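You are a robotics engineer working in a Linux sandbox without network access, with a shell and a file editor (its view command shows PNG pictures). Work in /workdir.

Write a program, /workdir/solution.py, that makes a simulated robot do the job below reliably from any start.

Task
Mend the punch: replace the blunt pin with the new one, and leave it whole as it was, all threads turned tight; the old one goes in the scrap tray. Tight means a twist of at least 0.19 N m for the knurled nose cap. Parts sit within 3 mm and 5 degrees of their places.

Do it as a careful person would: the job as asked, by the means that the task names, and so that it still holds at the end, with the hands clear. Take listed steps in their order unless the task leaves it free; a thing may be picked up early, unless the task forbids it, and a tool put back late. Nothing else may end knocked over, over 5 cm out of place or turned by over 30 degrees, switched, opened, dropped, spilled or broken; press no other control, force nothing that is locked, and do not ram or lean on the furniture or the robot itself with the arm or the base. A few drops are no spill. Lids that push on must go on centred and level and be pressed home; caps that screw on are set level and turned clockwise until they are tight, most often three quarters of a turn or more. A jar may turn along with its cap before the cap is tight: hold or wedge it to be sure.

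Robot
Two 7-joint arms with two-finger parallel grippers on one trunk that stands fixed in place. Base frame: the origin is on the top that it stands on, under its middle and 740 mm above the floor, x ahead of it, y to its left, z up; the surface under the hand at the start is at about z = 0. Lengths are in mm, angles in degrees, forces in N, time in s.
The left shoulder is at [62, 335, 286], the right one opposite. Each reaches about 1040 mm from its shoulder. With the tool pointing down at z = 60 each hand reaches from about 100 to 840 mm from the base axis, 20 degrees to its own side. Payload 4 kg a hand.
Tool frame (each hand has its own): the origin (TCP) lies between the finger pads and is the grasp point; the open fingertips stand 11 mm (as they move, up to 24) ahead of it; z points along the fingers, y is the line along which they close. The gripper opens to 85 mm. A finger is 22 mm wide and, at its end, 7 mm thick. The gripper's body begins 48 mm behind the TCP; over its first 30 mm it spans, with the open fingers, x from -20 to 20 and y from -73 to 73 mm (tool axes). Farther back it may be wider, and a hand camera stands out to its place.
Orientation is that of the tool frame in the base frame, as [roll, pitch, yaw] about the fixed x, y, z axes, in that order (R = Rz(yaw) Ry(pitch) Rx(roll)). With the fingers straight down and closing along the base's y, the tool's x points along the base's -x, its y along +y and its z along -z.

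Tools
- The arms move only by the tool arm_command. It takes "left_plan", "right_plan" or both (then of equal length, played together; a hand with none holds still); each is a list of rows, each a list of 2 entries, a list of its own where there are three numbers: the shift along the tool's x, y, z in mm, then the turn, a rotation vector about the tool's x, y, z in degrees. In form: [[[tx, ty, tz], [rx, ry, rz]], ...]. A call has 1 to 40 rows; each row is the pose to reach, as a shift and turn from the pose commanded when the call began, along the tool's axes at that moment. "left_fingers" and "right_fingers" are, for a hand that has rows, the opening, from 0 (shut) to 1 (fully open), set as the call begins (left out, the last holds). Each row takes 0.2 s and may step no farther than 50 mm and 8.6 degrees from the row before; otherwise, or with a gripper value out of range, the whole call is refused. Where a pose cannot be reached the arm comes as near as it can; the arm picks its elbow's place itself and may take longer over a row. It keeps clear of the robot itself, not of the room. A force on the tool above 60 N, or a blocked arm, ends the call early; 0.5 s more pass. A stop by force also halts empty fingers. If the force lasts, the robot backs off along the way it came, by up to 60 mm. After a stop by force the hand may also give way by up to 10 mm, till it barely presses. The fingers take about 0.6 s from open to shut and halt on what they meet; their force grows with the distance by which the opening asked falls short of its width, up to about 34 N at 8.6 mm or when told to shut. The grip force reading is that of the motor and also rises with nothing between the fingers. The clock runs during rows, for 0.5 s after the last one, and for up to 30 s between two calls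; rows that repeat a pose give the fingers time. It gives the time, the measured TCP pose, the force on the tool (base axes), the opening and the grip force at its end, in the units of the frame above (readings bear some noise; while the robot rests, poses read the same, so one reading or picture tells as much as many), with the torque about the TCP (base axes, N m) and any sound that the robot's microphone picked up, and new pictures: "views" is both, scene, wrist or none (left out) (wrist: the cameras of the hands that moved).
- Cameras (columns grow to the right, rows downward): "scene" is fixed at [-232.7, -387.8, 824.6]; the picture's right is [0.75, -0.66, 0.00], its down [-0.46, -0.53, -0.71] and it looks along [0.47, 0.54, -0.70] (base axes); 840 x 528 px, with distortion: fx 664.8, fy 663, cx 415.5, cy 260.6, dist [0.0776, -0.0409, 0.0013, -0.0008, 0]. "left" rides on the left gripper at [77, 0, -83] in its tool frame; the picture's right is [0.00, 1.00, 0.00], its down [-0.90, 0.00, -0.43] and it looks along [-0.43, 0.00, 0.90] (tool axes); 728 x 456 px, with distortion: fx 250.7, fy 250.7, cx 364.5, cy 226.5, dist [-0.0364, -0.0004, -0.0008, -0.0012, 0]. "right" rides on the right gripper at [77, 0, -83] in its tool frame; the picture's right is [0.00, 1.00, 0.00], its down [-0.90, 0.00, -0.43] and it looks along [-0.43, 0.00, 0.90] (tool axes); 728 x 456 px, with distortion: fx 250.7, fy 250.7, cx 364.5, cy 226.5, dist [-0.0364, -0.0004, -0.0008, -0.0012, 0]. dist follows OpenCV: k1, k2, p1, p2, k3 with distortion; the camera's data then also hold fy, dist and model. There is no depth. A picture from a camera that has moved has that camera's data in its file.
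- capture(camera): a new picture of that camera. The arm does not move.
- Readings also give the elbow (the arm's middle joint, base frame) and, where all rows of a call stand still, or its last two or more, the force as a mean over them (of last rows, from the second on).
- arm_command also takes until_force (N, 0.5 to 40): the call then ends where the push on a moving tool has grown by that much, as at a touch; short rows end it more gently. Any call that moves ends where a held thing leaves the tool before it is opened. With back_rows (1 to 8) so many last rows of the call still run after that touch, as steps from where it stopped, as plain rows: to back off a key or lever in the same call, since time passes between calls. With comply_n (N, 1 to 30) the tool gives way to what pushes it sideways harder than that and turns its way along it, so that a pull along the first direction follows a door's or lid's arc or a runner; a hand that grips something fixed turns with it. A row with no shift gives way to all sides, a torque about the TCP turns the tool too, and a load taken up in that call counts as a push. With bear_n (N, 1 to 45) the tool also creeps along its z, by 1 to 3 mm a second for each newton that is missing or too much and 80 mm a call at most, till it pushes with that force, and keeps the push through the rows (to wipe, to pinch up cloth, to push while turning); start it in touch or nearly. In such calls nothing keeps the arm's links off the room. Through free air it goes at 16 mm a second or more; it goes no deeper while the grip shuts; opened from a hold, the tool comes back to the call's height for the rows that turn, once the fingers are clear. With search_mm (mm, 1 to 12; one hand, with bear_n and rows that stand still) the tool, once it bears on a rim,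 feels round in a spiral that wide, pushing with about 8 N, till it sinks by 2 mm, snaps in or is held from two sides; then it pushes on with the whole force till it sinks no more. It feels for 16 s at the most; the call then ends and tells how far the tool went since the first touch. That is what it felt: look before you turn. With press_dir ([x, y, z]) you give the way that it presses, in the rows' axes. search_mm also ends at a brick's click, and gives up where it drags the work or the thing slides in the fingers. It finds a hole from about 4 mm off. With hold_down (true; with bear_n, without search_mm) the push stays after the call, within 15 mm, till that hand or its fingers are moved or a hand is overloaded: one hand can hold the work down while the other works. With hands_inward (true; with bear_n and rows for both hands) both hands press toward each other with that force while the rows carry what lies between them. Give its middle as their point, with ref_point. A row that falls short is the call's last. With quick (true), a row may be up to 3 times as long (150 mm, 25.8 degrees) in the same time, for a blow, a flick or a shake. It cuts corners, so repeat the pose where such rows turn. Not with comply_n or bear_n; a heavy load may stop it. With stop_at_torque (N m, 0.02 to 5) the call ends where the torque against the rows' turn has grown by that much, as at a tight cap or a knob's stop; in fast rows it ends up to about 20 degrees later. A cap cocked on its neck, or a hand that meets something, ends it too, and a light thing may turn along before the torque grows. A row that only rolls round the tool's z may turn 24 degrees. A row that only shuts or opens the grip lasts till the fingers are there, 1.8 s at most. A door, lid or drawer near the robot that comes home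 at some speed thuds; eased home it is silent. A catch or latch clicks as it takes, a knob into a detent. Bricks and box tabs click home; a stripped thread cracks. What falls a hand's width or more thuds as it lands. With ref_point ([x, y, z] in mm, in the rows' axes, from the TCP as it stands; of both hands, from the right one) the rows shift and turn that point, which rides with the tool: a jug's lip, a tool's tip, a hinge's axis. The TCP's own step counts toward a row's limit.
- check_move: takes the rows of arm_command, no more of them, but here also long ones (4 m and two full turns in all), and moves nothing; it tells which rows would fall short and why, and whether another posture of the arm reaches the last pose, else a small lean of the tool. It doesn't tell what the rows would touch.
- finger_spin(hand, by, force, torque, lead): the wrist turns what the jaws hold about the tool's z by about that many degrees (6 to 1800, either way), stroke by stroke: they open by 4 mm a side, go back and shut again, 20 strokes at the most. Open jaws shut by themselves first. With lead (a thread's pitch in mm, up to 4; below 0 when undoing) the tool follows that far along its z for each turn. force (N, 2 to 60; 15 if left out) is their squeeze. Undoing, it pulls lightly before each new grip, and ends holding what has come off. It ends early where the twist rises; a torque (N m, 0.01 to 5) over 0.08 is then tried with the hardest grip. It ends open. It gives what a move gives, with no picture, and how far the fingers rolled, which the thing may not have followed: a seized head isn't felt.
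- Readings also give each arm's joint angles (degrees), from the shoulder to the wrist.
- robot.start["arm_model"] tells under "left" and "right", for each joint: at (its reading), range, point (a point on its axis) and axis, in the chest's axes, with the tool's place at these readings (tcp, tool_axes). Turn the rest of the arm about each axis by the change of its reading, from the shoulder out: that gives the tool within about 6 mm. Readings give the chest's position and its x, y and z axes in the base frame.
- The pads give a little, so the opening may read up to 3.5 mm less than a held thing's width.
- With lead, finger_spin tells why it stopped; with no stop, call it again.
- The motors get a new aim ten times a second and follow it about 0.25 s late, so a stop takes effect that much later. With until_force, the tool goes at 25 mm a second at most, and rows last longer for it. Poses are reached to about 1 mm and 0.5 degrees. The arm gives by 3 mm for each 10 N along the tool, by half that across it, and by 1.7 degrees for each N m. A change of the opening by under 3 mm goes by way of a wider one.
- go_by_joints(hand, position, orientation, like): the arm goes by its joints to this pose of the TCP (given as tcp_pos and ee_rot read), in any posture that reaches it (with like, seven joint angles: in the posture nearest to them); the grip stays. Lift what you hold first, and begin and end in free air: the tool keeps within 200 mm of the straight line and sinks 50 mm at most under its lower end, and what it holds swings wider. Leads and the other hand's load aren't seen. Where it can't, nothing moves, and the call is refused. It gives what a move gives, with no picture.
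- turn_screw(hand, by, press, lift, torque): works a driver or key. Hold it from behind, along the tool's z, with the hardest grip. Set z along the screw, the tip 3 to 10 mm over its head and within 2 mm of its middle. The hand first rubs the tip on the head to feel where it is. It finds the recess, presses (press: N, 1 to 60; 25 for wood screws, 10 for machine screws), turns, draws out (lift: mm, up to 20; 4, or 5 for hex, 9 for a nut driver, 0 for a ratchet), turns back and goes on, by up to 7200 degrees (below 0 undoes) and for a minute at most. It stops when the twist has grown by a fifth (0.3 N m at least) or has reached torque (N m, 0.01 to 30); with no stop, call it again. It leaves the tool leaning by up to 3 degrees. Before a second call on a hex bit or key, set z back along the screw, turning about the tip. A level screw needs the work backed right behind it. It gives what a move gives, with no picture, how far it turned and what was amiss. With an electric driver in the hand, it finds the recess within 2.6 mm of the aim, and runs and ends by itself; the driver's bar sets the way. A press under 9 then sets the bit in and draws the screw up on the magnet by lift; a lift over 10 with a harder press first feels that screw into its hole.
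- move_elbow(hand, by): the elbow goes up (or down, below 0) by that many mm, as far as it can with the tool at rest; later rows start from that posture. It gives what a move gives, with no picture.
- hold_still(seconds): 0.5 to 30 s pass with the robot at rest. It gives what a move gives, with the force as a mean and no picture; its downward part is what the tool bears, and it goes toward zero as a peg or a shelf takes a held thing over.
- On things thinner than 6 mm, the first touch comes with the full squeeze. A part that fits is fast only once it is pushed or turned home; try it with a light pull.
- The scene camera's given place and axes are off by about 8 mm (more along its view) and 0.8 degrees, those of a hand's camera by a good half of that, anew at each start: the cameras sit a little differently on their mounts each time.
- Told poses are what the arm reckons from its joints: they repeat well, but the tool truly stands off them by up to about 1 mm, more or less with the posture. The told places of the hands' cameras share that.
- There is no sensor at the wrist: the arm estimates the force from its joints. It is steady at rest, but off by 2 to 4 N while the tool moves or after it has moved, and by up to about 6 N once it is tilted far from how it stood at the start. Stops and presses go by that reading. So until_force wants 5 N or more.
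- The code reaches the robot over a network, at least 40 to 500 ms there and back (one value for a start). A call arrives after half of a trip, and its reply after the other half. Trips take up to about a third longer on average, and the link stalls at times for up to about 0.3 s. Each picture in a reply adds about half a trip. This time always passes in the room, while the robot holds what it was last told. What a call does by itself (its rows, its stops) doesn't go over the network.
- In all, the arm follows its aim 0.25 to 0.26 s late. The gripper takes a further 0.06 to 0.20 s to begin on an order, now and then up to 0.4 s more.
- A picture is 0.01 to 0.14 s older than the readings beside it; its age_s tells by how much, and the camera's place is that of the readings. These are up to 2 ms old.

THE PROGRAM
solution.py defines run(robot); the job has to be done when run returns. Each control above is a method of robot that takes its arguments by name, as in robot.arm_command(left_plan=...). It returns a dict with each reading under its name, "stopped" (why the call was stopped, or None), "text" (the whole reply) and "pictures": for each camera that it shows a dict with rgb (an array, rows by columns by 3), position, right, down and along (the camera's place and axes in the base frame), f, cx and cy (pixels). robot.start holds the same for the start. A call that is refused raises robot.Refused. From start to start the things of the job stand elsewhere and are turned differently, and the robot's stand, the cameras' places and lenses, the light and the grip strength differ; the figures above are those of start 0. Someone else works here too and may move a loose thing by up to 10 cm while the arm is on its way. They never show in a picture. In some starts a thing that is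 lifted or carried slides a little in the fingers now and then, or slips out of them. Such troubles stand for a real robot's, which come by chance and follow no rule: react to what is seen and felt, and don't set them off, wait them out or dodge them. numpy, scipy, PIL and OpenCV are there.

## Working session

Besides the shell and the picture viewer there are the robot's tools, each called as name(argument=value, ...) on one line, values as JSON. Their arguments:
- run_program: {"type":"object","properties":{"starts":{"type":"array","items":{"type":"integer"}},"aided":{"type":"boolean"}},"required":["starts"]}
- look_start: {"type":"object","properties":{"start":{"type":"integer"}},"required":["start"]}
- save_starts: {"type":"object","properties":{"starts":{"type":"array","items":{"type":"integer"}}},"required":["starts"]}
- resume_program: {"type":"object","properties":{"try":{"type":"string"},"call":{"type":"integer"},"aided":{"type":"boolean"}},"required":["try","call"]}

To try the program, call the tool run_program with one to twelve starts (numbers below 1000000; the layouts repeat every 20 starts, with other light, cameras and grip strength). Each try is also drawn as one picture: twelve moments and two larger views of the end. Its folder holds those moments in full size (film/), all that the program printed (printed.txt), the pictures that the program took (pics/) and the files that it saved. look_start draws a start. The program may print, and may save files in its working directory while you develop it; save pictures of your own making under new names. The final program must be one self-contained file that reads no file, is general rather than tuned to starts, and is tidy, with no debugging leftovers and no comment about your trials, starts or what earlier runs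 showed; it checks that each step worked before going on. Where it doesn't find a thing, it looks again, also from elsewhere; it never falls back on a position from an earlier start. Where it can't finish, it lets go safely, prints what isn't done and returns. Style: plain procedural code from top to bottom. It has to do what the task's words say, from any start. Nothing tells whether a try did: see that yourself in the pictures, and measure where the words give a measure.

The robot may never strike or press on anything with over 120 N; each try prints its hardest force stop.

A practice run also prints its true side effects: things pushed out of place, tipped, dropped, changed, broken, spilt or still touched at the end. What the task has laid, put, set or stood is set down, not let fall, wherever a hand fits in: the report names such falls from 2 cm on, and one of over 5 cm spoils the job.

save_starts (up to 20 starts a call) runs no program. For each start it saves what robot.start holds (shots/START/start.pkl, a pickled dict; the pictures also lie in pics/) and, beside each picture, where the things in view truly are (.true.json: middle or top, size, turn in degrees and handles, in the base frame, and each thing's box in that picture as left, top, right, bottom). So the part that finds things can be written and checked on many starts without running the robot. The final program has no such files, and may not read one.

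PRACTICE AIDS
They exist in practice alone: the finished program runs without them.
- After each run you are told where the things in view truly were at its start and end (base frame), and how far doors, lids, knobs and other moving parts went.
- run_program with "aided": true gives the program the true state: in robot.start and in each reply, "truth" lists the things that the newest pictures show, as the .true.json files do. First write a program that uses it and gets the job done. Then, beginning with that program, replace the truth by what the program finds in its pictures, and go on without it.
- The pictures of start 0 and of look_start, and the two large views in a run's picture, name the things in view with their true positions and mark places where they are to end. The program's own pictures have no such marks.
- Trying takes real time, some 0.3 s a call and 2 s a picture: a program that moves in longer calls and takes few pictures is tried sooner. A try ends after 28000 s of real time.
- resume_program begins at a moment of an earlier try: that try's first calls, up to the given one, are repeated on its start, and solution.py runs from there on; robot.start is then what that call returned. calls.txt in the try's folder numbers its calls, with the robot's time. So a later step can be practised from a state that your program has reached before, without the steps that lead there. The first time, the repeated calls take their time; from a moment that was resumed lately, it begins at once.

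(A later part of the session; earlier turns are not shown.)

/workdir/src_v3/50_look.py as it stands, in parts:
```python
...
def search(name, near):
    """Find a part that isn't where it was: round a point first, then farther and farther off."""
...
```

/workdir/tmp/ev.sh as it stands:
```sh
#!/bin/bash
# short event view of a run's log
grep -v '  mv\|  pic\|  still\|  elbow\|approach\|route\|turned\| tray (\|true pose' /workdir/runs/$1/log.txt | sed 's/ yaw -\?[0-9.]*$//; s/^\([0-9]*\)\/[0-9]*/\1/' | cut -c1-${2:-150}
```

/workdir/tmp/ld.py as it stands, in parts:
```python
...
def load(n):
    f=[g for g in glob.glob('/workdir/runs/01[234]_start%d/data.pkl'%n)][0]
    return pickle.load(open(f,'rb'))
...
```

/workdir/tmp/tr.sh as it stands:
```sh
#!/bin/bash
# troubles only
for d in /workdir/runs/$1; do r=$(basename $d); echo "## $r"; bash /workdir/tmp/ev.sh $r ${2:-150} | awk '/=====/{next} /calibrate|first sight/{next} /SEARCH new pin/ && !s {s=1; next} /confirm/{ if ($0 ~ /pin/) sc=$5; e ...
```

```bash
cd /workdir; tail -32 runs/031_start251/log.txt | cut -c1-420; bash tmp/tr.sh '031_*' 150 | grep -v 'sighting\|closer\|askew\|on punch'
```

```text
46/0   pic 7
49/0   mv r [240.0 -20.0 350.0] [0 0] e [-0.40 0.30 0.00] F [-0.10 -0.90 0.50] Tz 0.04 g 85.2 j [46 7 -16 91 2 82 -62]  
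49/0   pic 8
53/0   mv r [280.0 -260.0 350.0] [0 0] e [0.10 0.40 1.70] F [0.10 0.40 -0.60] Tz -0.21 g 85.2 j [25 -11 6 108 1 83 -20]  
53/0   pic 9
56/0   mv r [450.0 -300.0 350.0] [0 0] e [-1.10 0.10 0.30] F [0.00 -1.20 -0.60] Tz -0.06 g 85.2 j [17 11 15 87 -2 83 -1]  
56/3 tray (0.43 [714.0 -71.0 0.00] 0.00)
60/3   mv l [560.0 260.0 350.0] [0 25] e [0.20 0.30 1.20] F [1.00 1.30 -0.20] Tz 0.04 g 85.2 j [23 9 14 94 2 53 -10]  
60/3   pic 10
63/3   mv l [560.0 60.0 350.0] [0 0] e [0.10 -0.20 -0.60] F [-0.80 0.10 1.40] Tz 0.00 g 85.2 j [33 38 11 45 -6 98 -25]  
63/3   pic 11
66/3   mv l [330.0 60.0 350.0] [0 15] e [0.50 -0.70 -1.10] F [0.10 -0.20 -0.40] Tz 0.07 g 85.2 j [58 3 4 98 13 71 -58]  
66/3   pic 12
70/3   mv l [330.0 330.0 350.0] [0 -10] e [0.10 0.50 0.90] F [-0.60 0.00 0.50] Tz 0.02 g 85.2 j [30 1 31 98 0 91 1]  
70/3   pic 13
72/3   mv l [450.0 300.0 350.0] [0 0] e [-0.30 -0.10 0.20] F [0.30 0.00 0.30] Tz -0.08 g 85.2 j [32 12 35 87 -6 83 3]  
75/3   mv r [560.0 -260.0 350.0] [0 25] e [0.30 -0.90 -0.40] F [-1.20 0.30 0.50] Tz -0.16 g 85.2 j [21 10 13 94 2 53 -10]  
75/3   pic 14
77/3   mv r [560.0 -60.0 350.0] [0 0] e [0.10 -0.60 -0.50] F [-0.10 -0.30 -1.60] Tz -0.18 g 85.2 j [33 38 11 45 -6 98 -25]  
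77/3   pic 15
80/3   mv r [330.0 -60.0 350.0] [0 15] e [0.10 0.20 -0.20] F [-0.10 -0.10 -0.40] Tz -0.04 g 85.2 j [58 3 4 98 13 71 -58]  
80/3   pic 16
83/3   mv r [330.0 -330.0 350.0] [0 -10] e [-0.50 -0.30 1.00] F [0.50 0.00 -2.00] Tz -0.05 g 85.2 j [29 1 30 98 0 91 1]  
83/3   pic 17
86/3   mv r [450.0 -300.0 350.0] [0 0] e [0.90 -0.30 -0.50] F [0.50 -0.50 -0.30] Tz -0.16 g 85.2 j [32 12 34 87 -6 84 3]  
86/6 tray (0.58 [714.0 -71.0 0.00] 0.00)
91/6   mv l [450.0 335.0 450.0] [0 0] e [-0.20 -0.50 0.00] F [0.40 1.00 -0.60] Tz -0.02 g 85.2 j [26 12 36 69 -7 102 8]  
93/6   mv l [520.0 335.0 640.0] [0 43] e [-16.8 -0.30 -52.6] F [0.10 1.30 -0.10] Tz -0.12 g 85.2 j [34 -11 25 79 11 68 -7]  (the left upper arm leant on something, up to 29 N stops so far: 1 stopped in row 8 (left hand): the arm was blocked (upper arm on something outside); the commanded pose is now the measured one)
95/6   mv l [520.0 335.0 640.0] [0 45] e [-10.6 -1.70 -50.3] F [-0.40 0.70 1.20] Tz -0.07 g 85.2 j [33 -11 24 80 12 66 -8] {'until_force': 15} (the left upper arm leant on something, up to 68 N hardest press of base, trunk or arm so far: 68 N stops so far: 2 stopped in row 1 (left hand): the arm was blocked (upper arm on something outside); the commanded pose is now the measured one)
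95/6 STUCK the arm didn't get where it was sent
96/6   mv l [509.4 333.3 589.7] [0 45] e [0.40 1.00 0.10] F [-0.20 1.00 0.90] Tz 0.02 g 60.4 j [33 -11 24 79 12 66 -8] {'left_fingers': 0.7058823529411765} (the left upper arm leant on something, up to 30 N hardest press of base, trunk or arm so far: 68 N stops so far: 2)
98/6   mv l [509.4 333.3 589.7] [1 45] e [0.90 0.20 0.10] F [-0.40 1.40 0.60] Tz 0.02 g 60.4 j [34 -11 25 79 10 66 -8]  (the left upper arm leant on something, up to 7 N hardest press of base, trunk or arm so far: 68 N stops so far: 2)
## 031_start220
564 tight -0.02 0.65 0.13
581 tight 0.20 0.66 0.04
## 031_start221
290 SEARCH old pin [177.0 -260.0 0.00] (24 25) ((176.0 -255.0 13.0) 95 160.0)
497 tight 0.12 -0.04 -0.10
521 tight 0.09 0.64 0.18
534 tight -0.03 0.53 0.01
## 031_start222
159 SEARCH new pin [-29.6 331.8 0.00] () None
191 SEARCH new pin [202.2 -20.0 0.00] (23 24 25) ((256.0 208.0 40.0) 0 126.0)
733 tight 0.10 0.58 -0.03
750 tight 0.04 0.57 -0.12
## 031_start223
339 SEARCH spring [377.0 -170.3 0.00] (28 29 30) ((402.0 -120.0 11.0) 0 -136.0)
519 tight 0.03 0.50 -0.04
525 tight -0.08 0.45 -0.07
## 031_start224
527 tight -0.17 0.36 -0.06
539 tight -0.23 0.18 -0.32
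## 031_start225
537 tight -0.05 0.43 -0.07
550 tight -0.17 0.30 -0.15
## 031_start226
513 tight -0.01 0.47 -0.08
524 tight 0.02 0.52 -0.07
## 031_start230
577 tight -0.04 0.80 -0.02
584 tight -0.18 0.26 -0.07
## 031_start237
298 in tray 0.44 ([260.9 -287.3 12.7] [0.33 -0.94 -0.10]) TRUE [260.0, -303.0, 13.0] tilt 95
313 SEARCH old pin [279.0 -308.0 0.00] (24 25) ((260.0 -303.0 13.0) 95 -6.0)
534 tight 0.22 0.26 0.23
563 tight 0.24 0.25 0.00
572 tight 0.00 0.43 0.10
578 tight 0.09 0.55 0.12
## 031_start251
95 STUCK the arm didn't get where it was sent
## 031_start259
376 fit spring [0.51 0.44 -3.4]
397 DROPPED bush [328.8 29.7 100.3]
409 SEARCH bush [328.8 29.7 0.00] (34 35 36) ((235.0 65.0 8.0) 0 -87.0)
578 tight 0.21 0.80 0.11
585 tight 0.02 0.47 0.00
## 031_start279
280 DROPPED new pin [245.5 228.2 101.9]
293 SEARCH new pin [245.5 228.2 0.00] (25 26 27) ((217.0 224.0 9.0) 95 -105.0)
564 tight 0.16 0.58 0.22
570 tight -0.01 0.70 0.01
```

View /workdir/runs/031_start251/film.png

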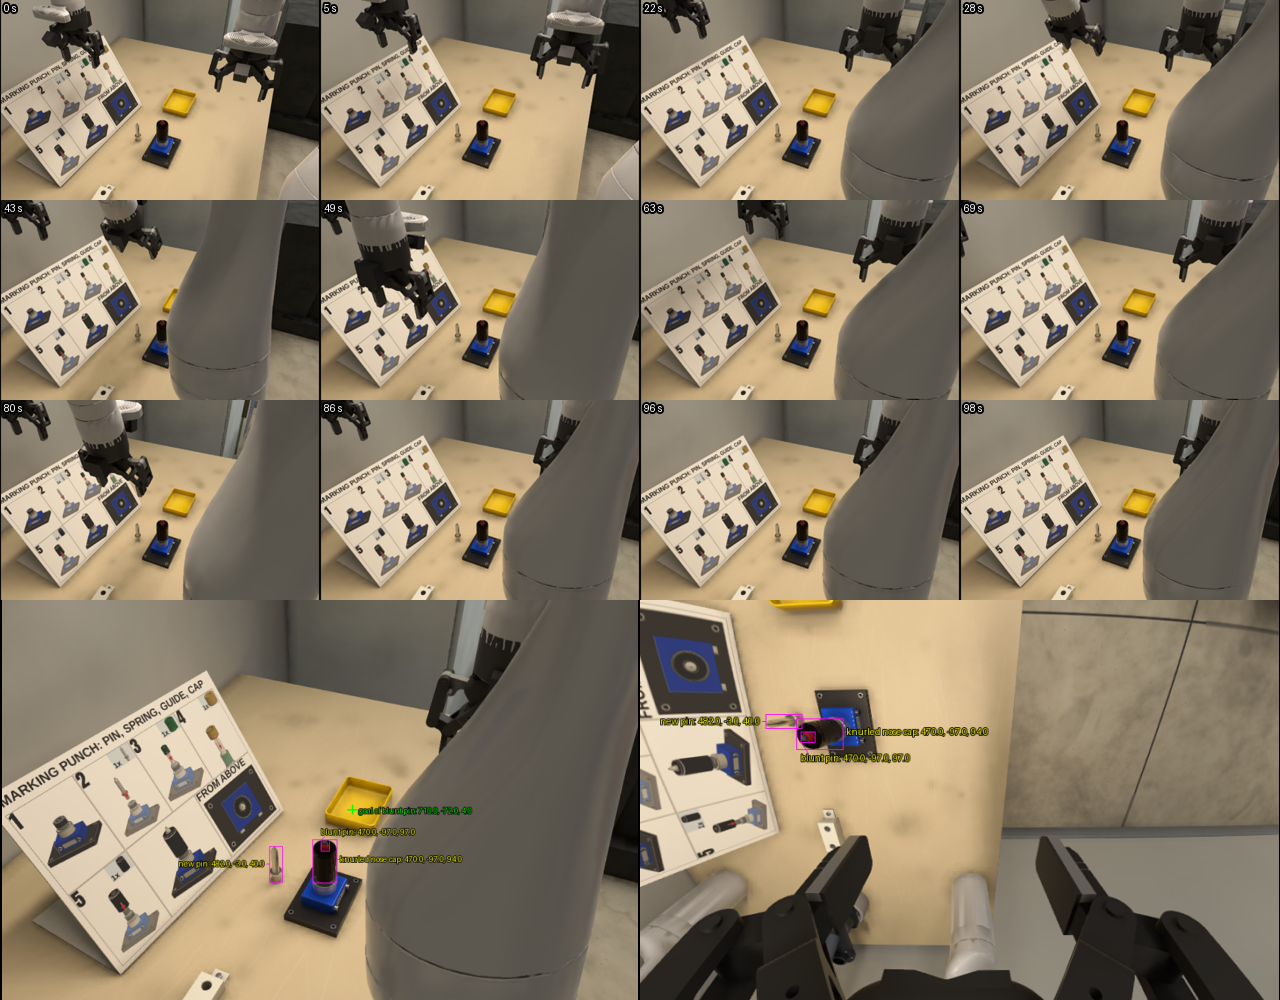

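```bash
cd /workdir && ls tmp | tr '\n' ' '; echo; ls shots | tr '\n' ' '; python - <<'E'
import pickle,numpy as np
s=pickle.load(open('/workdir/shots/11/start.pkl','rb'))
for k,v in s.items():
    if k not in('pictures','text'): print(k,v)
E
grep -h "leant\|blocked" runs/*/log.txt | cut -c1-330 | head -20; grep -l "leant\|blocked" runs/*/log.txt
```

```text
a.png a.py cal.py case_31_4.pkl case_32_0.pkl case_32_20.pkl case_34_6.pkl case_35_2.pkl case_36_9.pkl case_38_6.pkl case_38_7.pkl case_39_3.pkl chk.py dev.json drops.py e1.py e2.py e3.py e4.py e5.py e6.py ed.py ev.sh final_029.py full.py ld.py ld2.py m0.png m1.png m2.png m3.png m4.png mont.py mounts.pkl o.png o1.txt o2.txt rl.py room40.png room59.png sol_dev.py t1.py t10.py t11.py t12.py t13.py t14.py t15.py t16.py t17.py t2.py t3.py t4.py t5.py t6.py t7.py t8.py t9.py tr.sh v1.png v2.png 
0 1 10 11 12 13 14 15 16 17 18 19 2 3 4 5 6 7 8 9 stopped None
clock 0.0
left_tcp_pos [535.2, 94.3, 273.8]
left_ee_rot [180.0, 0.0, 180.0]
left_contact_force [0.0, 0.0, 0.0]
left_wrist_torque [0.0, 0.0, 0.0]
left_finger_gap 85.2
left_grip_force 0.1
left_joint angles [8.6, 35.8, -33.9, 68.3, 19.3, 81.2, 139.8]
left_elbow [302.1, 299.9, 628.9]
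right_tcp_pos [463.2, -283.9, 273.4]
right_ee_rot [-180.0, 0.0, 179.9]
right_contact_force [0.0, 0.0, 0.0]
right_wrist_torque [0.0, 0.0, 0.0]
right_finger_gap 85.2
right_grip_force 0.0
right_joint angles [-40.5, 34.8, -77.0, 93.4, 34.4, 79.8, 139.2]
right_elbow [232.1, -490.0, 635.1]
chest position [-0.2, 0.1, 285.8]
chest axes [[1.0, 0.0, 0.0], [0.0, 1.0, 0.0], [0.0, 0.0, 1.0]]
arm_model {'left': {'at': [8.61, 35.83, -33.86, 68.3, 19.29, 81.24, 139.78], 'range': [[-175.0, 175.0], [-126.0, 126.0], [-175.0, 175.0], [2.0, 145.0], [-175.0, 175.0], [-117.0, 117.0], [-175.0, 175.0]], 'point': [[60.0, 330.0, -128.3], [60.8, 335.3, 0.0], [183.5, 323.2, 170.6], [301.7, 299.9, 343.2], [455.4, 162.2, 313.7], [535.2, 94.4, 297.6], [535.2, 94.3, 130.1]], 'axis': [[0.0, 0.0, -1.0], [0.1498, 0.9887, 0.0], [0.5788, -0.0877, 0.8107], [0.571, 0.7534, -0.3262], [0.7549, -0.638, -0.1519], [0.6455, 0.7638, 0.0004], [0.0005, 0.0, -1.0]], 'slides': [False, False, False, False, False, False, False], 'tcp': [535.3, 94.3, -11.9], 'tool_axes': [[-1.0, -0.0004, -0.0005], [-0.0004, 1.0, 0.0], [0.0005, 0.0, -1.0]]}, 'right': {'at': [-40.48, 34.8, -77.04, 93.41, 34.4, 79.84, 139.18], 'range': [[-175.0, 175.0], [-126.0, 126.0], [-175.0, 175.0], [2.0, 145.0], [-175.0, 175.0], [-117.0, 117.0], [-175.0, 175.0]], 'point': [[60.0, -330.0, -128.3], [56.5, -334.1, 0.0], [143.7, -416.9, 172.8], [232.1, -490.4, 349.1], [384.5, -352.1, 315.8], [463.4, -283.9, 297.1], [463.2, -283.7, 129.7]], 'axis': [[0.0, 0.0, 1.0], [0.6491, 0.7607, 0.0], [-0.4341, 0.3704, -0.8212], [-0.4631, 0.6901, 0.5561], [-0.7455, -0.6426, 0.1766], [-0.6529, 0.7575, 0.0001], [0.0003, 0.0001, 1.0]], 'slides': [False, False, False, False, False, False, False], 'tcp': [463.2, -283.8, -12.4], 'tool_axes': [[-1.0, 0.0011, 0.0003], [0.0011, 1.0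, -0.0001], [-0.0003, -0.0001, -1.0]]}}
93/6   mv l [520.0 335.0 640.0] [0 43] e [-16.8 -0.30 -52.6] F [0.10 1.30 -0.10] Tz -0.12 g 85.2 j [34 -11 25 79 11 68 -7]  (the left upper arm leant on something, up to 29 N stops so far: 1 stopped in row 8 (left hand): the arm was blocked (upper arm on something outside); the commanded pose is now the measured one)
95/6   mv l [520.0 335.0 640.0] [0 45] e [-10.6 -1.70 -50.3] F [-0.40 0.70 1.20] Tz -0.07 g 85.2 j [33 -11 24 80 12 66 -8] {'until_force': 15} (the left upper arm leant on something, up to 68 N hardest press of base, trunk or arm so far: 68 N stops so far: 2 stopped in row 1 (left hand): the arm was blocked (upper arm on somethi
96/6   mv l [509.4 333.3 589.7] [0 45] e [0.40 1.00 0.10] F [-0.20 1.00 0.90] Tz 0.02 g 60.4 j [33 -11 24 79 12 66 -8] {'left_fingers': 0.7058823529411765} (the left upper arm leant on something, up to 30 N hardest press of base, trunk or arm so far: 68 N stops so far: 2)
98/6   mv l [509.4 333.3 589.7] [1 45] e [0.90 0.20 0.10] F [-0.40 1.40 0.60] Tz 0.02 g 60.4 j [34 -11 25 79 10 66 -8]  (the left upper arm leant on something, up to 7 N hardest press of base, trunk or arm so far: 68 N stops so far: 2)
runs/031_start251/log.txt
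```

```bash
cd /workdir && cat > tmp/fk.py <<'E'
import pickle,numpy as np,re,glob
from scipy.spatial.transform import Rotation as R
S=pickle.load(open('/workdir/shots/11/start.pkl','rb'))
def fk(hand,q):
    m=S['arm_model'][hand]; P=np.array(m['point']+[m['tcp']],float); A=np.array(m['axis'],float)
    for i in range(7):
        r=R.from_rotvec(A[i]/np.linalg.norm(A[i])*(q[i]-m['at'][i]),degrees=True)
        P[i+1:]=P[i]+r.apply(P[i+1:]-P[i]); A[i+1:]=r.apply(A[i+1:]) if i<6 else A[i+1:]
    return P+[0,0,286]
def joints(run):
    for l in open(run+'/log.txt'):
        m=re.search(r'mv (\w) \[(.*?)\].* j \[(.*?)\]',l)
        if m: yield ('left' if m[1]=='l' else 'right'),np.array(m[3].split(),float),l
if __name__=='__main__':
    np.set_printoptions(precision=0,suppress=True)
    print(fk('left',[34,-11,25,79,11,68,-7]))
    for run in sorted(glob.glob('/workdir/runs/0[23]*')):
        n=int(run.split('start')[1])
        if not glob.glob(run+'/log.txt'): continue
        E={'left':[],'right':[]}
        for h,q,l in joints(run): E[h].append(fk(h,q)[3])
        if n%20==11 or run.split('/')[-1][:3] in('030','031'): print(run.split('/')[-1],n%20,*[(h,np.min(e,0),np.max(e,0)) for h,e in E.items() if e])
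E
python tmp/fk.py
```

```text
[[ 60. 330. 158.]
 [ 63. 334. 286.]
 [ 33. 362. 493.]
 [ -1. 378. 700.]
 [191. 346. 775.]
 [289. 333. 812.]
 [404. 334. 690.]
 [501. 335. 587.]]
021_start31 11 ('left', array([-41.,  91., 548.]), array([363., 370., 704.])) ('right', array([ -41., -467.,  544.]), array([388., -33., 704.]))
022_start51 11 ('left', array([-42., 242., 666.]), array([239., 374., 704.])) ('right', array([ -17., -474.,  510.]), array([401.,   4., 704.]))
025_start71 11 ('left', array([-41., 241., 674.]), array([197., 370., 704.])) ('right', array([ -11., -485.,  484.]), array([398.,  20., 704.]))
030_start210 10 ('left', array([-66., -32., 270.]), array([396., 370., 704.])) ('right', array([ -41., -389.,  666.]), array([ 231., -243.,  704.]))
030_start211 11 ('left', array([-42., 238., 674.]), array([196., 374., 704.])) ('right', array([ -10., -486.,  497.]), array([386.,  13., 704.]))
030_start212 12 ('left', array([-41., 243., 656.]), array([250., 392., 704.])) ('right', array([ -43., -404.,  519.]), array([378., -42., 707.]))
030_start213 13 ('left', array([-42., 246., 674.]), array([200., 371., 704.])) ('right', array([ -52., -373.,  516.]), array([386.,   4., 704.]))
030_start214 14 ('left', array([-41., 243., 626.]), array([287., 432., 704.])) ('right', array([ -45., -387.,  519.]), array([372., -30., 706.]))
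030_start215 15 ('left', array([-41., 241., 674.]), array([197., 370., 704.])) ('right', array([ -29., -480.,  518.]), array([379., -21., 707.]))
030_start216 16 ('left', array([-15.,  58., 538.]), array([395., 401., 707.])) ('right', array([ -41., -370.,  674.]), array([ 197., -241.,  704.]))
030_start217 17 ('left', array([-15.,  32., 262.]), array([438., 373., 704.])) ('right', array([ -41., -369.,  674.]), array([ 208., -243.,  704.]))
030_start218 18 ('left', array([-41., 241., 674.]), array([197., 373., 707.])) ('right', array([ -43., -369.,  517.]), array([368., -39., 706.]))
030_start219 19 ('left', array([-311.,  -43.,  440.]), array([359., 476., 707.])) ('right', array([-141., -560.,  606.]), array([ 271., -101.,  707.]))
030_start231 11 ('left', array([-42., 238., 632.]), array([295., 374., 704.])) ('right', array([ -11., -468.,  280.]), array([390.,  58., 704.]))
030_start239 19 ('left', array([-32., -53., 461.]), array([355., 373., 704.])) ('right', array([ -41., -541.,  642.]), array([ 199., -243.,  704.]))
031_start220 0 ('left', array([-96.,  27., 537.]), array([395., 461., 707.])) ('right', array([ -41., -373.,  674.]), array([ 216., -243.,  704.]))
031_start221 1 ('left', array([-56.,   0., 543.]), array([354., 373., 704.])) ('right', array([ -41., -371.,  674.]), array([ 196., -238.,  704.]))
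031_start222 2 ('left', array([-75., -13., 496.]), array([405., 608., 704.])) ('right', array([ -41., -467.,  576.]), array([249., -64., 706.]))
031_start223 3 ('left', array([-42., -54., 454.]), array([369., 373., 704.])) ('right', array([ -47., -374.,  674.]), array([ 197., -241.,  704.]))
031_start224 4 ('left', array([-90., -35., 493.]), array([363., 374., 707.])) ('right', array([ -41., -369.,  674.]), array([ 199., -235.,  704.]))
031_start225 5 ('left', array([ -9., -32., 500.]), array([368., 401., 707.])) ('right', array([ -47., -373.,  674.]), array([ 197., -232.,  704.]))
031_start226 6 ('left', array([-77.,  48., 538.]), array([396., 499., 707.])) ('right', array([ -41., -371.,  674.]), array([ 196., -238.,  704.]))
031_start230 10 ('left', array([-71., -36., 493.]), array([355., 369., 704.])) ('right', array([ -41., -370.,  674.]), array([ 200., -246.,  706.]))
031_start237 17 ('left', array([-25., -39., 479.]), array([397., 370., 704.])) ('right', array([ -41., -601.,  593.]), array([ 191., -245.,  704.]))
031_start251 11 ('left', array([ -8., 193., 617.]), array([281., 378., 707.])) ('right', array([ -10., -506.,  617.]), array([ 281., -193.,  707.]))
031_start259 19 ('left', array([-40., -46., 474.]), array([352., 370., 704.])) ('right', array([ -41., -499.,  653.]), array([ 199., -243.,  704.]))
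031_start279 19 ('left', array([-16., -56., 454.]), array([355., 370., 706.])) ('right', array([ -41., -574.,  617.]), array([ 197., -241.,  704.]))
```

```bash
cd /workdir && cat > tmp/t18.py <<'E'
exec(open('/workdir/tmp/fk.py').read().split("\nif __name__")[0])
from scipy.optimize import least_squares
np.set_printoptions(precision=0,suppress=True)
for hand,s in (('left',1),('right',-1)):
  for tgt in ((520,300,640),(500,300,640)):
    def f(x):
        P=fk(hand,[x[0],x[1],0,x[2],0,x[3],0]); d=P[-1]-P[-2]; d/=np.linalg.norm(d)
        return np.r_[P[-1]-[tgt[0],s*tgt[1],tgt[2]],100*(d[2]+.5)]
    x=least_squares(f,[0,-10,70,60]).x; print(hand,x,fk(hand,[x[0],x[1],0,x[2],0,x[3],0])[[3,5,7]].ravel())
for h,q,l in list(joints('/workdir/runs/031_start251'))[:34]: print(l[:48],q,fk(h,q)[3])
E
python tmp/t18.py
```

```text
left [  4. -14.  86.  49.] [-44. 342. 694. 252. 317. 795. 520. 300. 640.]
left [  4. -17.  87.  50.] [-62. 343. 688. 233. 318. 795. 500. 300. 640.]
right [  4. -14.  86.  49.] [ -44. -342.  694.  252. -317.  795.  520. -300.  640.]
right [  4. -17.  87.  50.] [ -62. -343.  688.  233. -318.  795.  500. -300.  640.]
1/0   mv l [440.1 132.6 306.9] [-180 0] e [0.00  [  6.  20. -30.  86.  10.  78. 143.] [201. 321. 682.]
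2/0   mv l [440.1 132.6 350.0] [180 0] e [-0.40  [  6.  18. -30.  79.   9.  85. 144.] [187. 323. 687.]
4/0   mv r [459.0 -291.7 313.3] [180 0] e [0.00  [-44.  36. -85.  89.  36.  88. 138.] [ 226. -506.  630.]
5/0   mv r [459.0 -291.7 350.0] [-180 0] e [0.20 [-43.  34. -86.  83.  34.  93. 140.] [ 221. -495.  638.]
24/0   mv l [480.0 260.0 350.0] [0 0] e [0.10 0. [11. 16.  2. 80.  0. 84. -9.] [175. 313. 690.]
27/0   mv l [480.0 20.0 350.0] [0 25] e [-0.30 0 [ 43.  16.  -6.  85.  23.  63. -55.] [148. 255. 691.]
30/0   mv l [420.0 20.0 350.0] [0 0] e [-0.40 0. [ 35.  23.  -9.  70.   4.  87. -43.] [197. 241. 674.]
32/0   mv l [240.0 20.0 350.0] [0 0] e [-0.10 1. [ 47.   7. -15.  92.   2.  82. -62.] [ 98. 297. 704.]
36/0   mv l [280.0 260.0 350.0] [0 0] e [0.90 -1 [ 27. -11.   7. 108.   2.  83. -20.] [ -8. 371. 699.]
39/0   mv l [450.0 300.0 350.0] [0 0] e [-0.50 - [18. 10. 17. 87. -3. 83. -1.] [133. 312. 700.]
40/0   mv r [480.0 -260.0 350.0] [0 0] e [1.20 - [  9.  16.   0.  80.   0.  85. -10.] [ 175. -317.  690.]
43/0   mv r [480.0 -20.0 350.0] [0 25] e [0.90 - [ 41.  16.  -7.  85.  23.  64. -56.] [ 151. -258.  691.]
46/0   mv r [420.0 -20.0 350.0] [0 0] e [0.30 0. [ 34.  24. -10.  70.   4.  88. -44.] [ 204. -239.  671.]
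49/0   mv r [240.0 -20.0 350.0] [0 0] e [-0.40 0 [ 46.   7. -16.  91.   2.  82. -62.] [  98. -298.  704.]
53/0   mv r [280.0 -260.0 350.0] [0 0] e [0.10 0 [ 25. -11.   6. 108.   1.  83. -20.] [ -10. -369.  699.]
56/0   mv r [450.0 -300.0 350.0] [0 0] e [-1.10  [17. 11. 15. 87. -2. 83. -1.] [ 140. -311.  699.]
60/3   mv l [560.0 260.0 350.0] [0 25] e [0.20 0 [ 23.   9.  14.  94.   2.  53. -10.] [124. 309. 701.]
63/3   mv l [560.0 60.0 350.0] [0 0] e [0.10 -0. [ 33.  38.  11.  45.  -6.  98. -25.] [281. 193. 617.]
66/3   mv l [330.0 60.0 350.0] [0 15] e [0.50 -0 [ 58.   3.   4.  98.  13.  71. -58.] [ 77. 314. 706.]
70/3   mv l [330.0 330.0 350.0] [0 -10] e [0.10  [30.  1. 31. 98.  0. 91.  1.] [ 72. 330. 707.]
72/3   mv l [450.0 300.0 350.0] [0 0] e [-0.30 - [32. 12. 35. 87. -6. 83.  3.] [141. 287. 697.]
75/3   mv r [560.0 -260.0 350.0] [0 25] e [0.30  [ 21.  10.  13.  94.   2.  53. -10.] [ 132. -308.  700.]
77/3   mv r [560.0 -60.0 350.0] [0 0] e [0.10 -0 [ 33.  38.  11.  45.  -6.  98. -25.] [ 281. -193.  617.]
80/3   mv r [330.0 -60.0 350.0] [0 15] e [0.10 0 [ 58.   3.   4.  98.  13.  71. -58.] [  76. -314.  706.]
83/3   mv r [330.0 -330.0 350.0] [0 -10] e [-0.5 [29.  1. 30. 98.  0. 91.  1.] [  72. -330.  707.]
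86/3   mv r [450.0 -300.0 350.0] [0 0] e [0.90 - [32. 12. 34. 87. -6. 84.  3.] [ 141. -287.  697.]
91/6   mv l [450.0 335.0 450.0] [0 0] e [-0.20 - [ 26.  12.  36.  69.  -7. 102.   8.] [145. 296. 697.]
93/6   mv l [520.0 335.0 640.0] [0 43] e [-16.8  [ 34. -11.  25.  79.  11.  68.  -7.] [ -1. 378. 700.]
95/6   mv l [520.0 335.0 640.0] [0 45] e [-10.6  [ 33. -11.  24.  80.  12.  66.  -8.] [ -2. 377. 700.]
96/6   mv l [509.4 333.3 589.7] [0 45] e [0.40 1 [ 33. -11.  24.  79.  12.  66.  -8.] [ -2. 377. 700.]
98/6   mv l [509.4 333.3 589.7] [1 45] e [0.90 0 [ 34. -11.  25.  79.  10.  66.  -8.] [ -1. 378. 700.]
```

```bash
cd /workdir && wc -l src/*.py && cat src/00_head.py src/40_move.py
```

```text
  118 src/00_head.py
  223 src/10_see.py
  139 src/20_parts.py
  140 src/30_room.py
  195 src/40_move.py
  200 src/50_look.py
  492 src/60_job.py
  102 src/dev.py
 1609 total
"""Mend the marking punch: strip it, scrap the blunt pin, and build it up again round the new pin.

Lengths are in mm and angles in degrees, in the base frame unless said otherwise. A hand's
orientation is a yaw (the side that its camera is on) and a lean (the fingers tip toward that side).
"""
import functools
import itertools
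import math

import cv2
import numpy as np
from scipy import ndimage, optimize
from scipy.spatial.transform import Rotation

HANDS = ("left", "right")
SIDE = {"left": 1.0, "right": -1.0}
SHOULDER = {"left": np.array([62.0, 335.0, 286.0]), "right": np.array([62.0, -335.0, 286.0])}
UP = np.array([0.0, 0.0, 1.0])
CAMERA = np.array([77.0, 0.0, -83.0])
UPPER_ARM, FOREARM, WRIST_LENGTH = 421.0, 314.0, 310.0

MAP_CENTRE, MAP_HALF, MAP_PITCH = (440.0, 0.0), 560.0, 4.0
MAP_LEVELS = (0, 15, 30, 45, 65, 85, 110, 140, 170, 200, 235, 270, 300)

THREAD_PITCH, THREAD_LENGTH, STROKE = 1.5, 6.0, 160.0
TIGHT_TWIST = 0.3
SAFE_HEIGHT = 92.0
YAWS = np.arange(-180.0, 180.0, 15.0)
LEANS = (0.0, -15.0, 15.0, -25.0, 25.0, -35.0, 35.0, 45.0, 55.0)

# Each part is a solid of revolution. Its pose is its middle and the axis from its foot to its top.
#   profile, rims: (distance from the foot, radius) of its outline and of its visible circles
#   lying, droop: the height of its middle and its slope when it lies
#   grips, bite: how far from its middle it may be gripped, the best first, and how far the fingertips pass that place
#   width, opening: the finger gap on it and round it
#   seat: the height of its middle when it is set on the punch
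PIN = dict(rims=[(19, 10.5), (23, 10.5)], radius=10.5, lying=8.7, droop=5.5, bite=16.0, width=12.0, opening=28.0, seat=97.0)
PIN_TAIL = [(0, 6), (19, 6), (19.01, 10.5), (23, 10.5), (23.01, 6)]
PARTS = {
    "old pin": dict(PIN, profile=PIN_TAIL + [(74, 6), (79, 3.5)], length=79.0, grips=(22.0, 6.0, -3.0, -33.0), colour="dark"),
    "new pin": dict(PIN, profile=PIN_TAIL + [(68, 6), (80, 0.8)], length=80.0, grips=(8.0, -3.0, 18.0), colour="steel"),
    "spring": dict(profile=[(0, 9.8), (22, 9.8)], rims=[(0, 6.5), (0, 9.5), (7.3, 9.5), (14.7, 9.5), (22, 9.5), (22, 6.5)], length=22.0, radius=10.5,
                   lying=10.5, droop=0.0, grips=(0.0,), bite=7.0, width=21.0, opening=37.0, seat=91.0, colour="green"),
    "bush": dict(profile=[(0, 11), (16, 11)], rims=[(0, 7), (0, 11), (16, 11), (16, 7)], length=16.0, radius=11.0,
                 lying=11.0, droop=0.0, grips=(0.0,), bite=5.5, width=22.0, opening=38.0, seat=110.0, colour="bronze"),
    "cap": dict(profile=[(0, 18), (55, 18), (58, 16)], rims=[(0, 15), (0, 18), (58, 16), (58, 6.7)], length=58.0, radius=18.0,
                lying=18.5, droop=0.0, grips=(6.0, -7.0, 16.0), bite=15.0, width=36.0, opening=52.0, seat=100.0, colour="black"),
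}

state = {}


class Stuck(Exception):
    """A step can't be done."""


class Blocked(Stuck):
    """There is no room for the hand round a part."""


class Dropped(Exception):
    """The held part has left the fingers."""


# ---------------------------------------------------------------- geometry

def heading(angle):
    return np.array([math.cos(math.radians(angle)), math.sin(math.radians(angle)), 0.0])


def bearing(vector):
    return math.degrees(math.atan2(vector[1], vector[0]))


def wrap(angle):
    return (angle + 180.0) % 360.0 - 180.0


def unit(vectors):
    return vectors / np.maximum(np.linalg.norm(vectors, axis=-1, keepdims=True), 1e-9)


def at(point, height):
    return np.array([point[0], point[1], height], float)


def apart(first, second):
    """The level distance between two points."""
    return math.hypot(first[0] - second[0], first[1] - second[1])


def grid(centre, half, pitch, height):
    """A level square of points round a centre, indexed by x, then y."""
    steps = np.arange(-half, half + pitch / 2, pitch)
    x, y = np.meshgrid(centre[0] + steps, centre[1] + steps, indexing="ij")
    return np.dstack([x, y, np.full(x.shape, float(height))])


def along_part(name, middle, axis, count=2):
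    """Evenly spaced points on a part's axis, from its foot to its top."""
    return middle + np.linspace(-0.5, 0.5, count)[:, None] * PARTS[name]["length"] * axis


def tool_axes(yaw, lean):
    sin, cos = math.sin(math.radians(lean)), math.cos(math.radians(lean))
    return np.column_stack([cos * heading(yaw) + sin * UP, heading(yaw - 90.0), sin * heading(yaw) - cos * UP])


def yaw_and_lean(axes):
    yaw = wrap(bearing(axes[:, 1]) + 90.0)
    return yaw, math.degrees(math.atan2(axes[:, 2] @ heading(yaw), -axes[2, 2]))


def fingertip(gap):
    """How far the fingertips stand ahead of the TCP at a finger gap."""
    return 24.0 - 13.0 * (gap / 85.0) ** 3


# ---------------------------------------------------------------- moving

def measured(hand):
    reply = state["reply"]
    return np.array(reply[hand + "_tcp_pos"], float), Rotation.from_euler("xyz", reply[hand + "_ee_rot"], degrees=True).as_matrix()


def finger_gap():
    return state["reply"][state["hand"] + "_finger_gap"]


def aim():
    """The position, yaw and lean that the working hand was last sent to."""
    position, axes = state["aim"][state["hand"]]
    return (position, *yaw_and_lean(axes))


def path(begin, end, step, turn):
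    """Tool poses in even steps from one position, yaw and lean to another, turning the short way."""
    shift, spin, tip = end[0] - begin[0], wrap(end[1] - begin[1]), end[2] - begin[2]
    count = max(1, math.ceil(max(np.linalg.norm(shift) / step, math.hypot(spin, tip) / turn)))
    return [(begin[0] + part * shift, tool_axes(begin[1] + part * spin, begin[2] + part * tip)) for part in np.arange(1, count + 1) / count]


def as_rows(poses):
    start, axes = state["aim"][state["hand"]]
    return [[(axes.T @ (position - start)).tolist(), Rotation.from_matrix(axes.T @ turned).as_rotvec(degrees=True).tolist()] for position, turned in poses]


def play(poses, **options):
    """Send the working hand through poses; False if it was stopped or fell short."""
    hand = state["hand"]
    dev_drop(poses, options)  # dev
    state["reply"] = state["robot"].arm_command(**{hand + "_plan": as_rows(poses)}, **options)
    note_move(hand, poses, options)  # dev
    arrived = not state["reply"]["stopped"] and "bear_n" not in options and np.linalg.norm(measured(hand)[0] - poses[-1][0]) < 6.0
    state["aim"][hand] = poses[-1] if arrived else measured(hand)
    if state["held"]:
        if not arrived:
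            state["reply"] = state["robot"].hold_still(seconds=0.7)
        if finger_gap() < state["width"] - 6.0:
            raise Dropped()
    return arrived


def move(position=None, yaw=None, lean=None, step=35.0, turn=7.5, **options):
    """Move the working hand in a straight line; what is left out stays as it is."""
    goal = [old if new is None else new for old, new in zip(aim(), (position, yaw, lean))]
    poses = path(aim(), goal, step, turn)
    return all(play(poses[first:first + 40], **options) for first in range(0, len(poses), 40))


def glide(position=None, yaw=None, lean=None):
    """Move through free air, and learn from the reading what the arm's aim really is."""
    if not move(position, yaw, lean) and not move(position, yaw, lean, until_force=15):
        raise Stuck("the arm didn't get where it was sent")
    position, axes = state["aim"][state["hand"]]
    state["aim"][state["hand"]] = (position + measured(state["hand"])[0]) / 2.0, axes


def feel_to(position, force=7.0):
    """Move slowly to a position; False if the hand touched something on the way."""
    return move(position, step=4.0, until_force=force)


def set_fingers(gap):
    play([state["aim"][state["hand"]]] * 3, **{state["hand"] + "_fingers": gap / 85.0})


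def roll(angle, pace=22.0, height=None, gap=None, **options):
    """Set the fingers, then turn the hand about its own axis, anticlockwise seen from above, and end at a height; False if it was stopped."""
    position, axes = state["aim"][state["hand"]]
    count = math.ceil(abs(angle) / pace)
    poses = [(position, axes @ Rotation.from_euler("z", -angle * row / count, degrees=True).as_matrix()) for row in range(1, count + 1)]
    if height is not None:
        poses.append((at(position, height), poses[-1][1]))
    if gap is not None:
        poses, options[state["hand"] + "_fingers"] = [(position, axes)] * 3 + poses, gap / 85.0
    return play(poses, **options)


def raise_elbow():
    """Bring the elbow back up if the arm has swung it down toward the table."""
    hand = state["hand"]
    position, axes = measured(hand)
    height = state["reply"][hand + "_elbow"][2]
    sag = top_elbow(hand, position - WRIST_LENGTH * axes[:, 2])[2] - height
    if sag > 45.0 and height < 600.0:
        state["reply"] = state["robot"].move_elbow(hand=hand, by=sag - 5.0)
        note('  elbow', sag, state["reply"][hand + "_elbow"], state["reply"][hand + "_joint angles"])  # dev


def in_reach(waypoints):
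    """Whether the arm says that it can follow the working hand through some waypoints."""
    poses = [pose for begin, end in zip([aim()] + waypoints, waypoints) for pose in path(begin, end, 90.0, 25.0)]
    verdict = state["robot"].check_move(**{state["hand"] + "_plan": as_rows(poses[:39] + poses[-1:])})["text"]
    note('route', waypoints[-1], verdict[22:110]) if 'short' in verdict else None  # dev
    return "short" not in verdict


def route(position, yaw, lean):
    """Waypoints up, across and down to a pose, at the lowest height that is clear and in reach; or None.

    The hand turns with no more than a slight lean, which keeps the wrist from flipping over.
    """
    hand, (start, yaw0, lean0) = state["hand"], aim()
    out0, out1 = bearing(start - SHOULDER[hand]), bearing(position - SHOULDER[hand])
    spin = wrap(yaw - out1) - wrap(yaw0 - out0) + wrap(out1 - out0)
    slight0, slight1 = (lean0, lean) if abs(spin) < 20.0 else np.clip([lean0, lean], -25.0, 25.0)
    lowest = min(hang(tool_axes(yaw, each), finger_gap()) for each in (lean0, slight0, slight1, lean))
    for height in SAFE_HEIGHT - lowest + np.array([0.0, 30.0, 60.0, 100.0, 140.0, 190.0, 240.0, 300.0]):
        top, over = at(start, max(height, start[2])), at(position, max(height, position[2]))
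        across = [(top + part * (over - top), yaw0 + part * spin, slight0 + part * (slight1 - slight0)) for part in np.linspace(0.0, 1.0, int(abs(spin) // 100.0) + 2)]
        waypoints = [(top, yaw0, lean0)] + across + [(over, yaw, lean)]
        poses = [pose for begin, end in zip(waypoints, waypoints[1:]) for pose in path(begin, end, 20.0, 12.0)]
        if all(strain(hand, *pose) < math.inf for pose in poses) and clearance(hand, poses, finger_gap(), load=True) > 14.0:
            waypoints.append((position, yaw, lean))
            return waypoints if in_reach(waypoints) else None
    return None


def travel(waypoints):
    for position, yaw, lean in waypoints:
        start, yaw0, lean0 = aim()
        if np.linalg.norm(position - start) > 2.0 or abs(wrap(yaw - yaw0)) + abs(lean - lean0) > 1.0:
            glide(position, yaw, lean)
            raise_elbow()


def ranked(options, gap, skip=None, load=False):
    """The best few of (cost, hand, position, yaw, lean, way in), with strain and lack of room added to the cost."""
    costed = [(cost + strain(hand, position, tool_axes(yaw, lean)), hand, position, yaw, lean, way) for cost, hand, position, yaw, lean, way in options]
    best = []
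    for cost, hand, position, yaw, lean, way in sorted(costed, key=lambda option: option[0]):
        if cost == math.inf or len(best) == 10 and cost > best[-1][0]:
            break
        room = clearance(hand, [(position + part * way, tool_axes(yaw, lean)) for part in (0.0, 0.3, 0.6, 1.0)], gap, skip, load)
        if room > 1.5:
            best = sorted(best + [(cost + 120.0 / min(room, 20.0), hand, position, yaw, lean, way)], key=lambda option: option[0])[:10]
    return best


def approach(best):
    """Travel to the way in of the first ranked option that can be reached; its position, yaw and lean, or None."""
    for hand in dict.fromkeys(option[1] for option in best):
        use_hand(hand)
        for afresh in (False, True):
            if afresh or abs(state["reply"][hand + "_joint angles"][4]) > 110.0:
                go_home()
            for cost, _, position, yaw, lean, way in (option for option in best if option[1] == hand):
                waypoints = route(position + way, yaw, lean)
                if waypoints:
                    note('approach', hand, cost, position, yaw, lean)  # dev
                    travel(waypoints)
                    return position, yaw, lean
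    return None


def turning_cost(hand, yaw):
    """The price of changing hands or of turning the working one to a yaw, and of not using the main hand."""
    return (0.03 * abs(wrap(yaw - aim()[1])) if hand == state["hand"] else 25.0) + (0.0 if hand == state["main"] else 35.0)


def go_home():
    """Raise the working hand, at an easy distance from its shoulder, and take it to its own side in the arm's usual posture."""
    hand, (position, yaw, lean) = state["hand"], aim()
    if position[2] < 345.0:
        move(at(position, max(position[2], 220.0)))
        reach = np.clip(apart(position, SHOULDER[hand]), 200.0, 470.0)
        move(at(SHOULDER[hand], 350.0) + reach * heading(bearing(position - SHOULDER[hand])), yaw, 0.0)
    state["reply"] = state["robot"].go_by_joints(hand=hand, position=[480.0, SIDE[hand] * 260.0, 350.0], orientation=[180.0, 0.0, 0.0],
                                                 like=[10.0, 20.0, 0.0, 85.0, 0.0, 75.0, -10.0])
    state["aim"][hand] = measured(hand)


def stow():
    """Lift the working hand from its home to where it is out of the other arm's way."""
    side = SIDE[state["hand"]]
    glide(np.array([450.0, side * 335.0, 450.0]), 0.0, 0.0)
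    glide(np.array([520.0, side * 335.0, 640.0]), 0.0, 60.0)


def use_hand(hand):
    """Make a hand the working one, with the other stowed and its own camera calibrated."""
    if hand != state["hand"]:
        go_home()
        stow()
        state["hand"] = hand
        glide(np.array([450.0, SIDE[hand] * 335.0, 450.0]), 0.0, 0.0)
        go_home()
    if hand not in state["mount"]:
        calibrate()
    state["punch"] = state["punch by"].get(hand, state["punch"])
```

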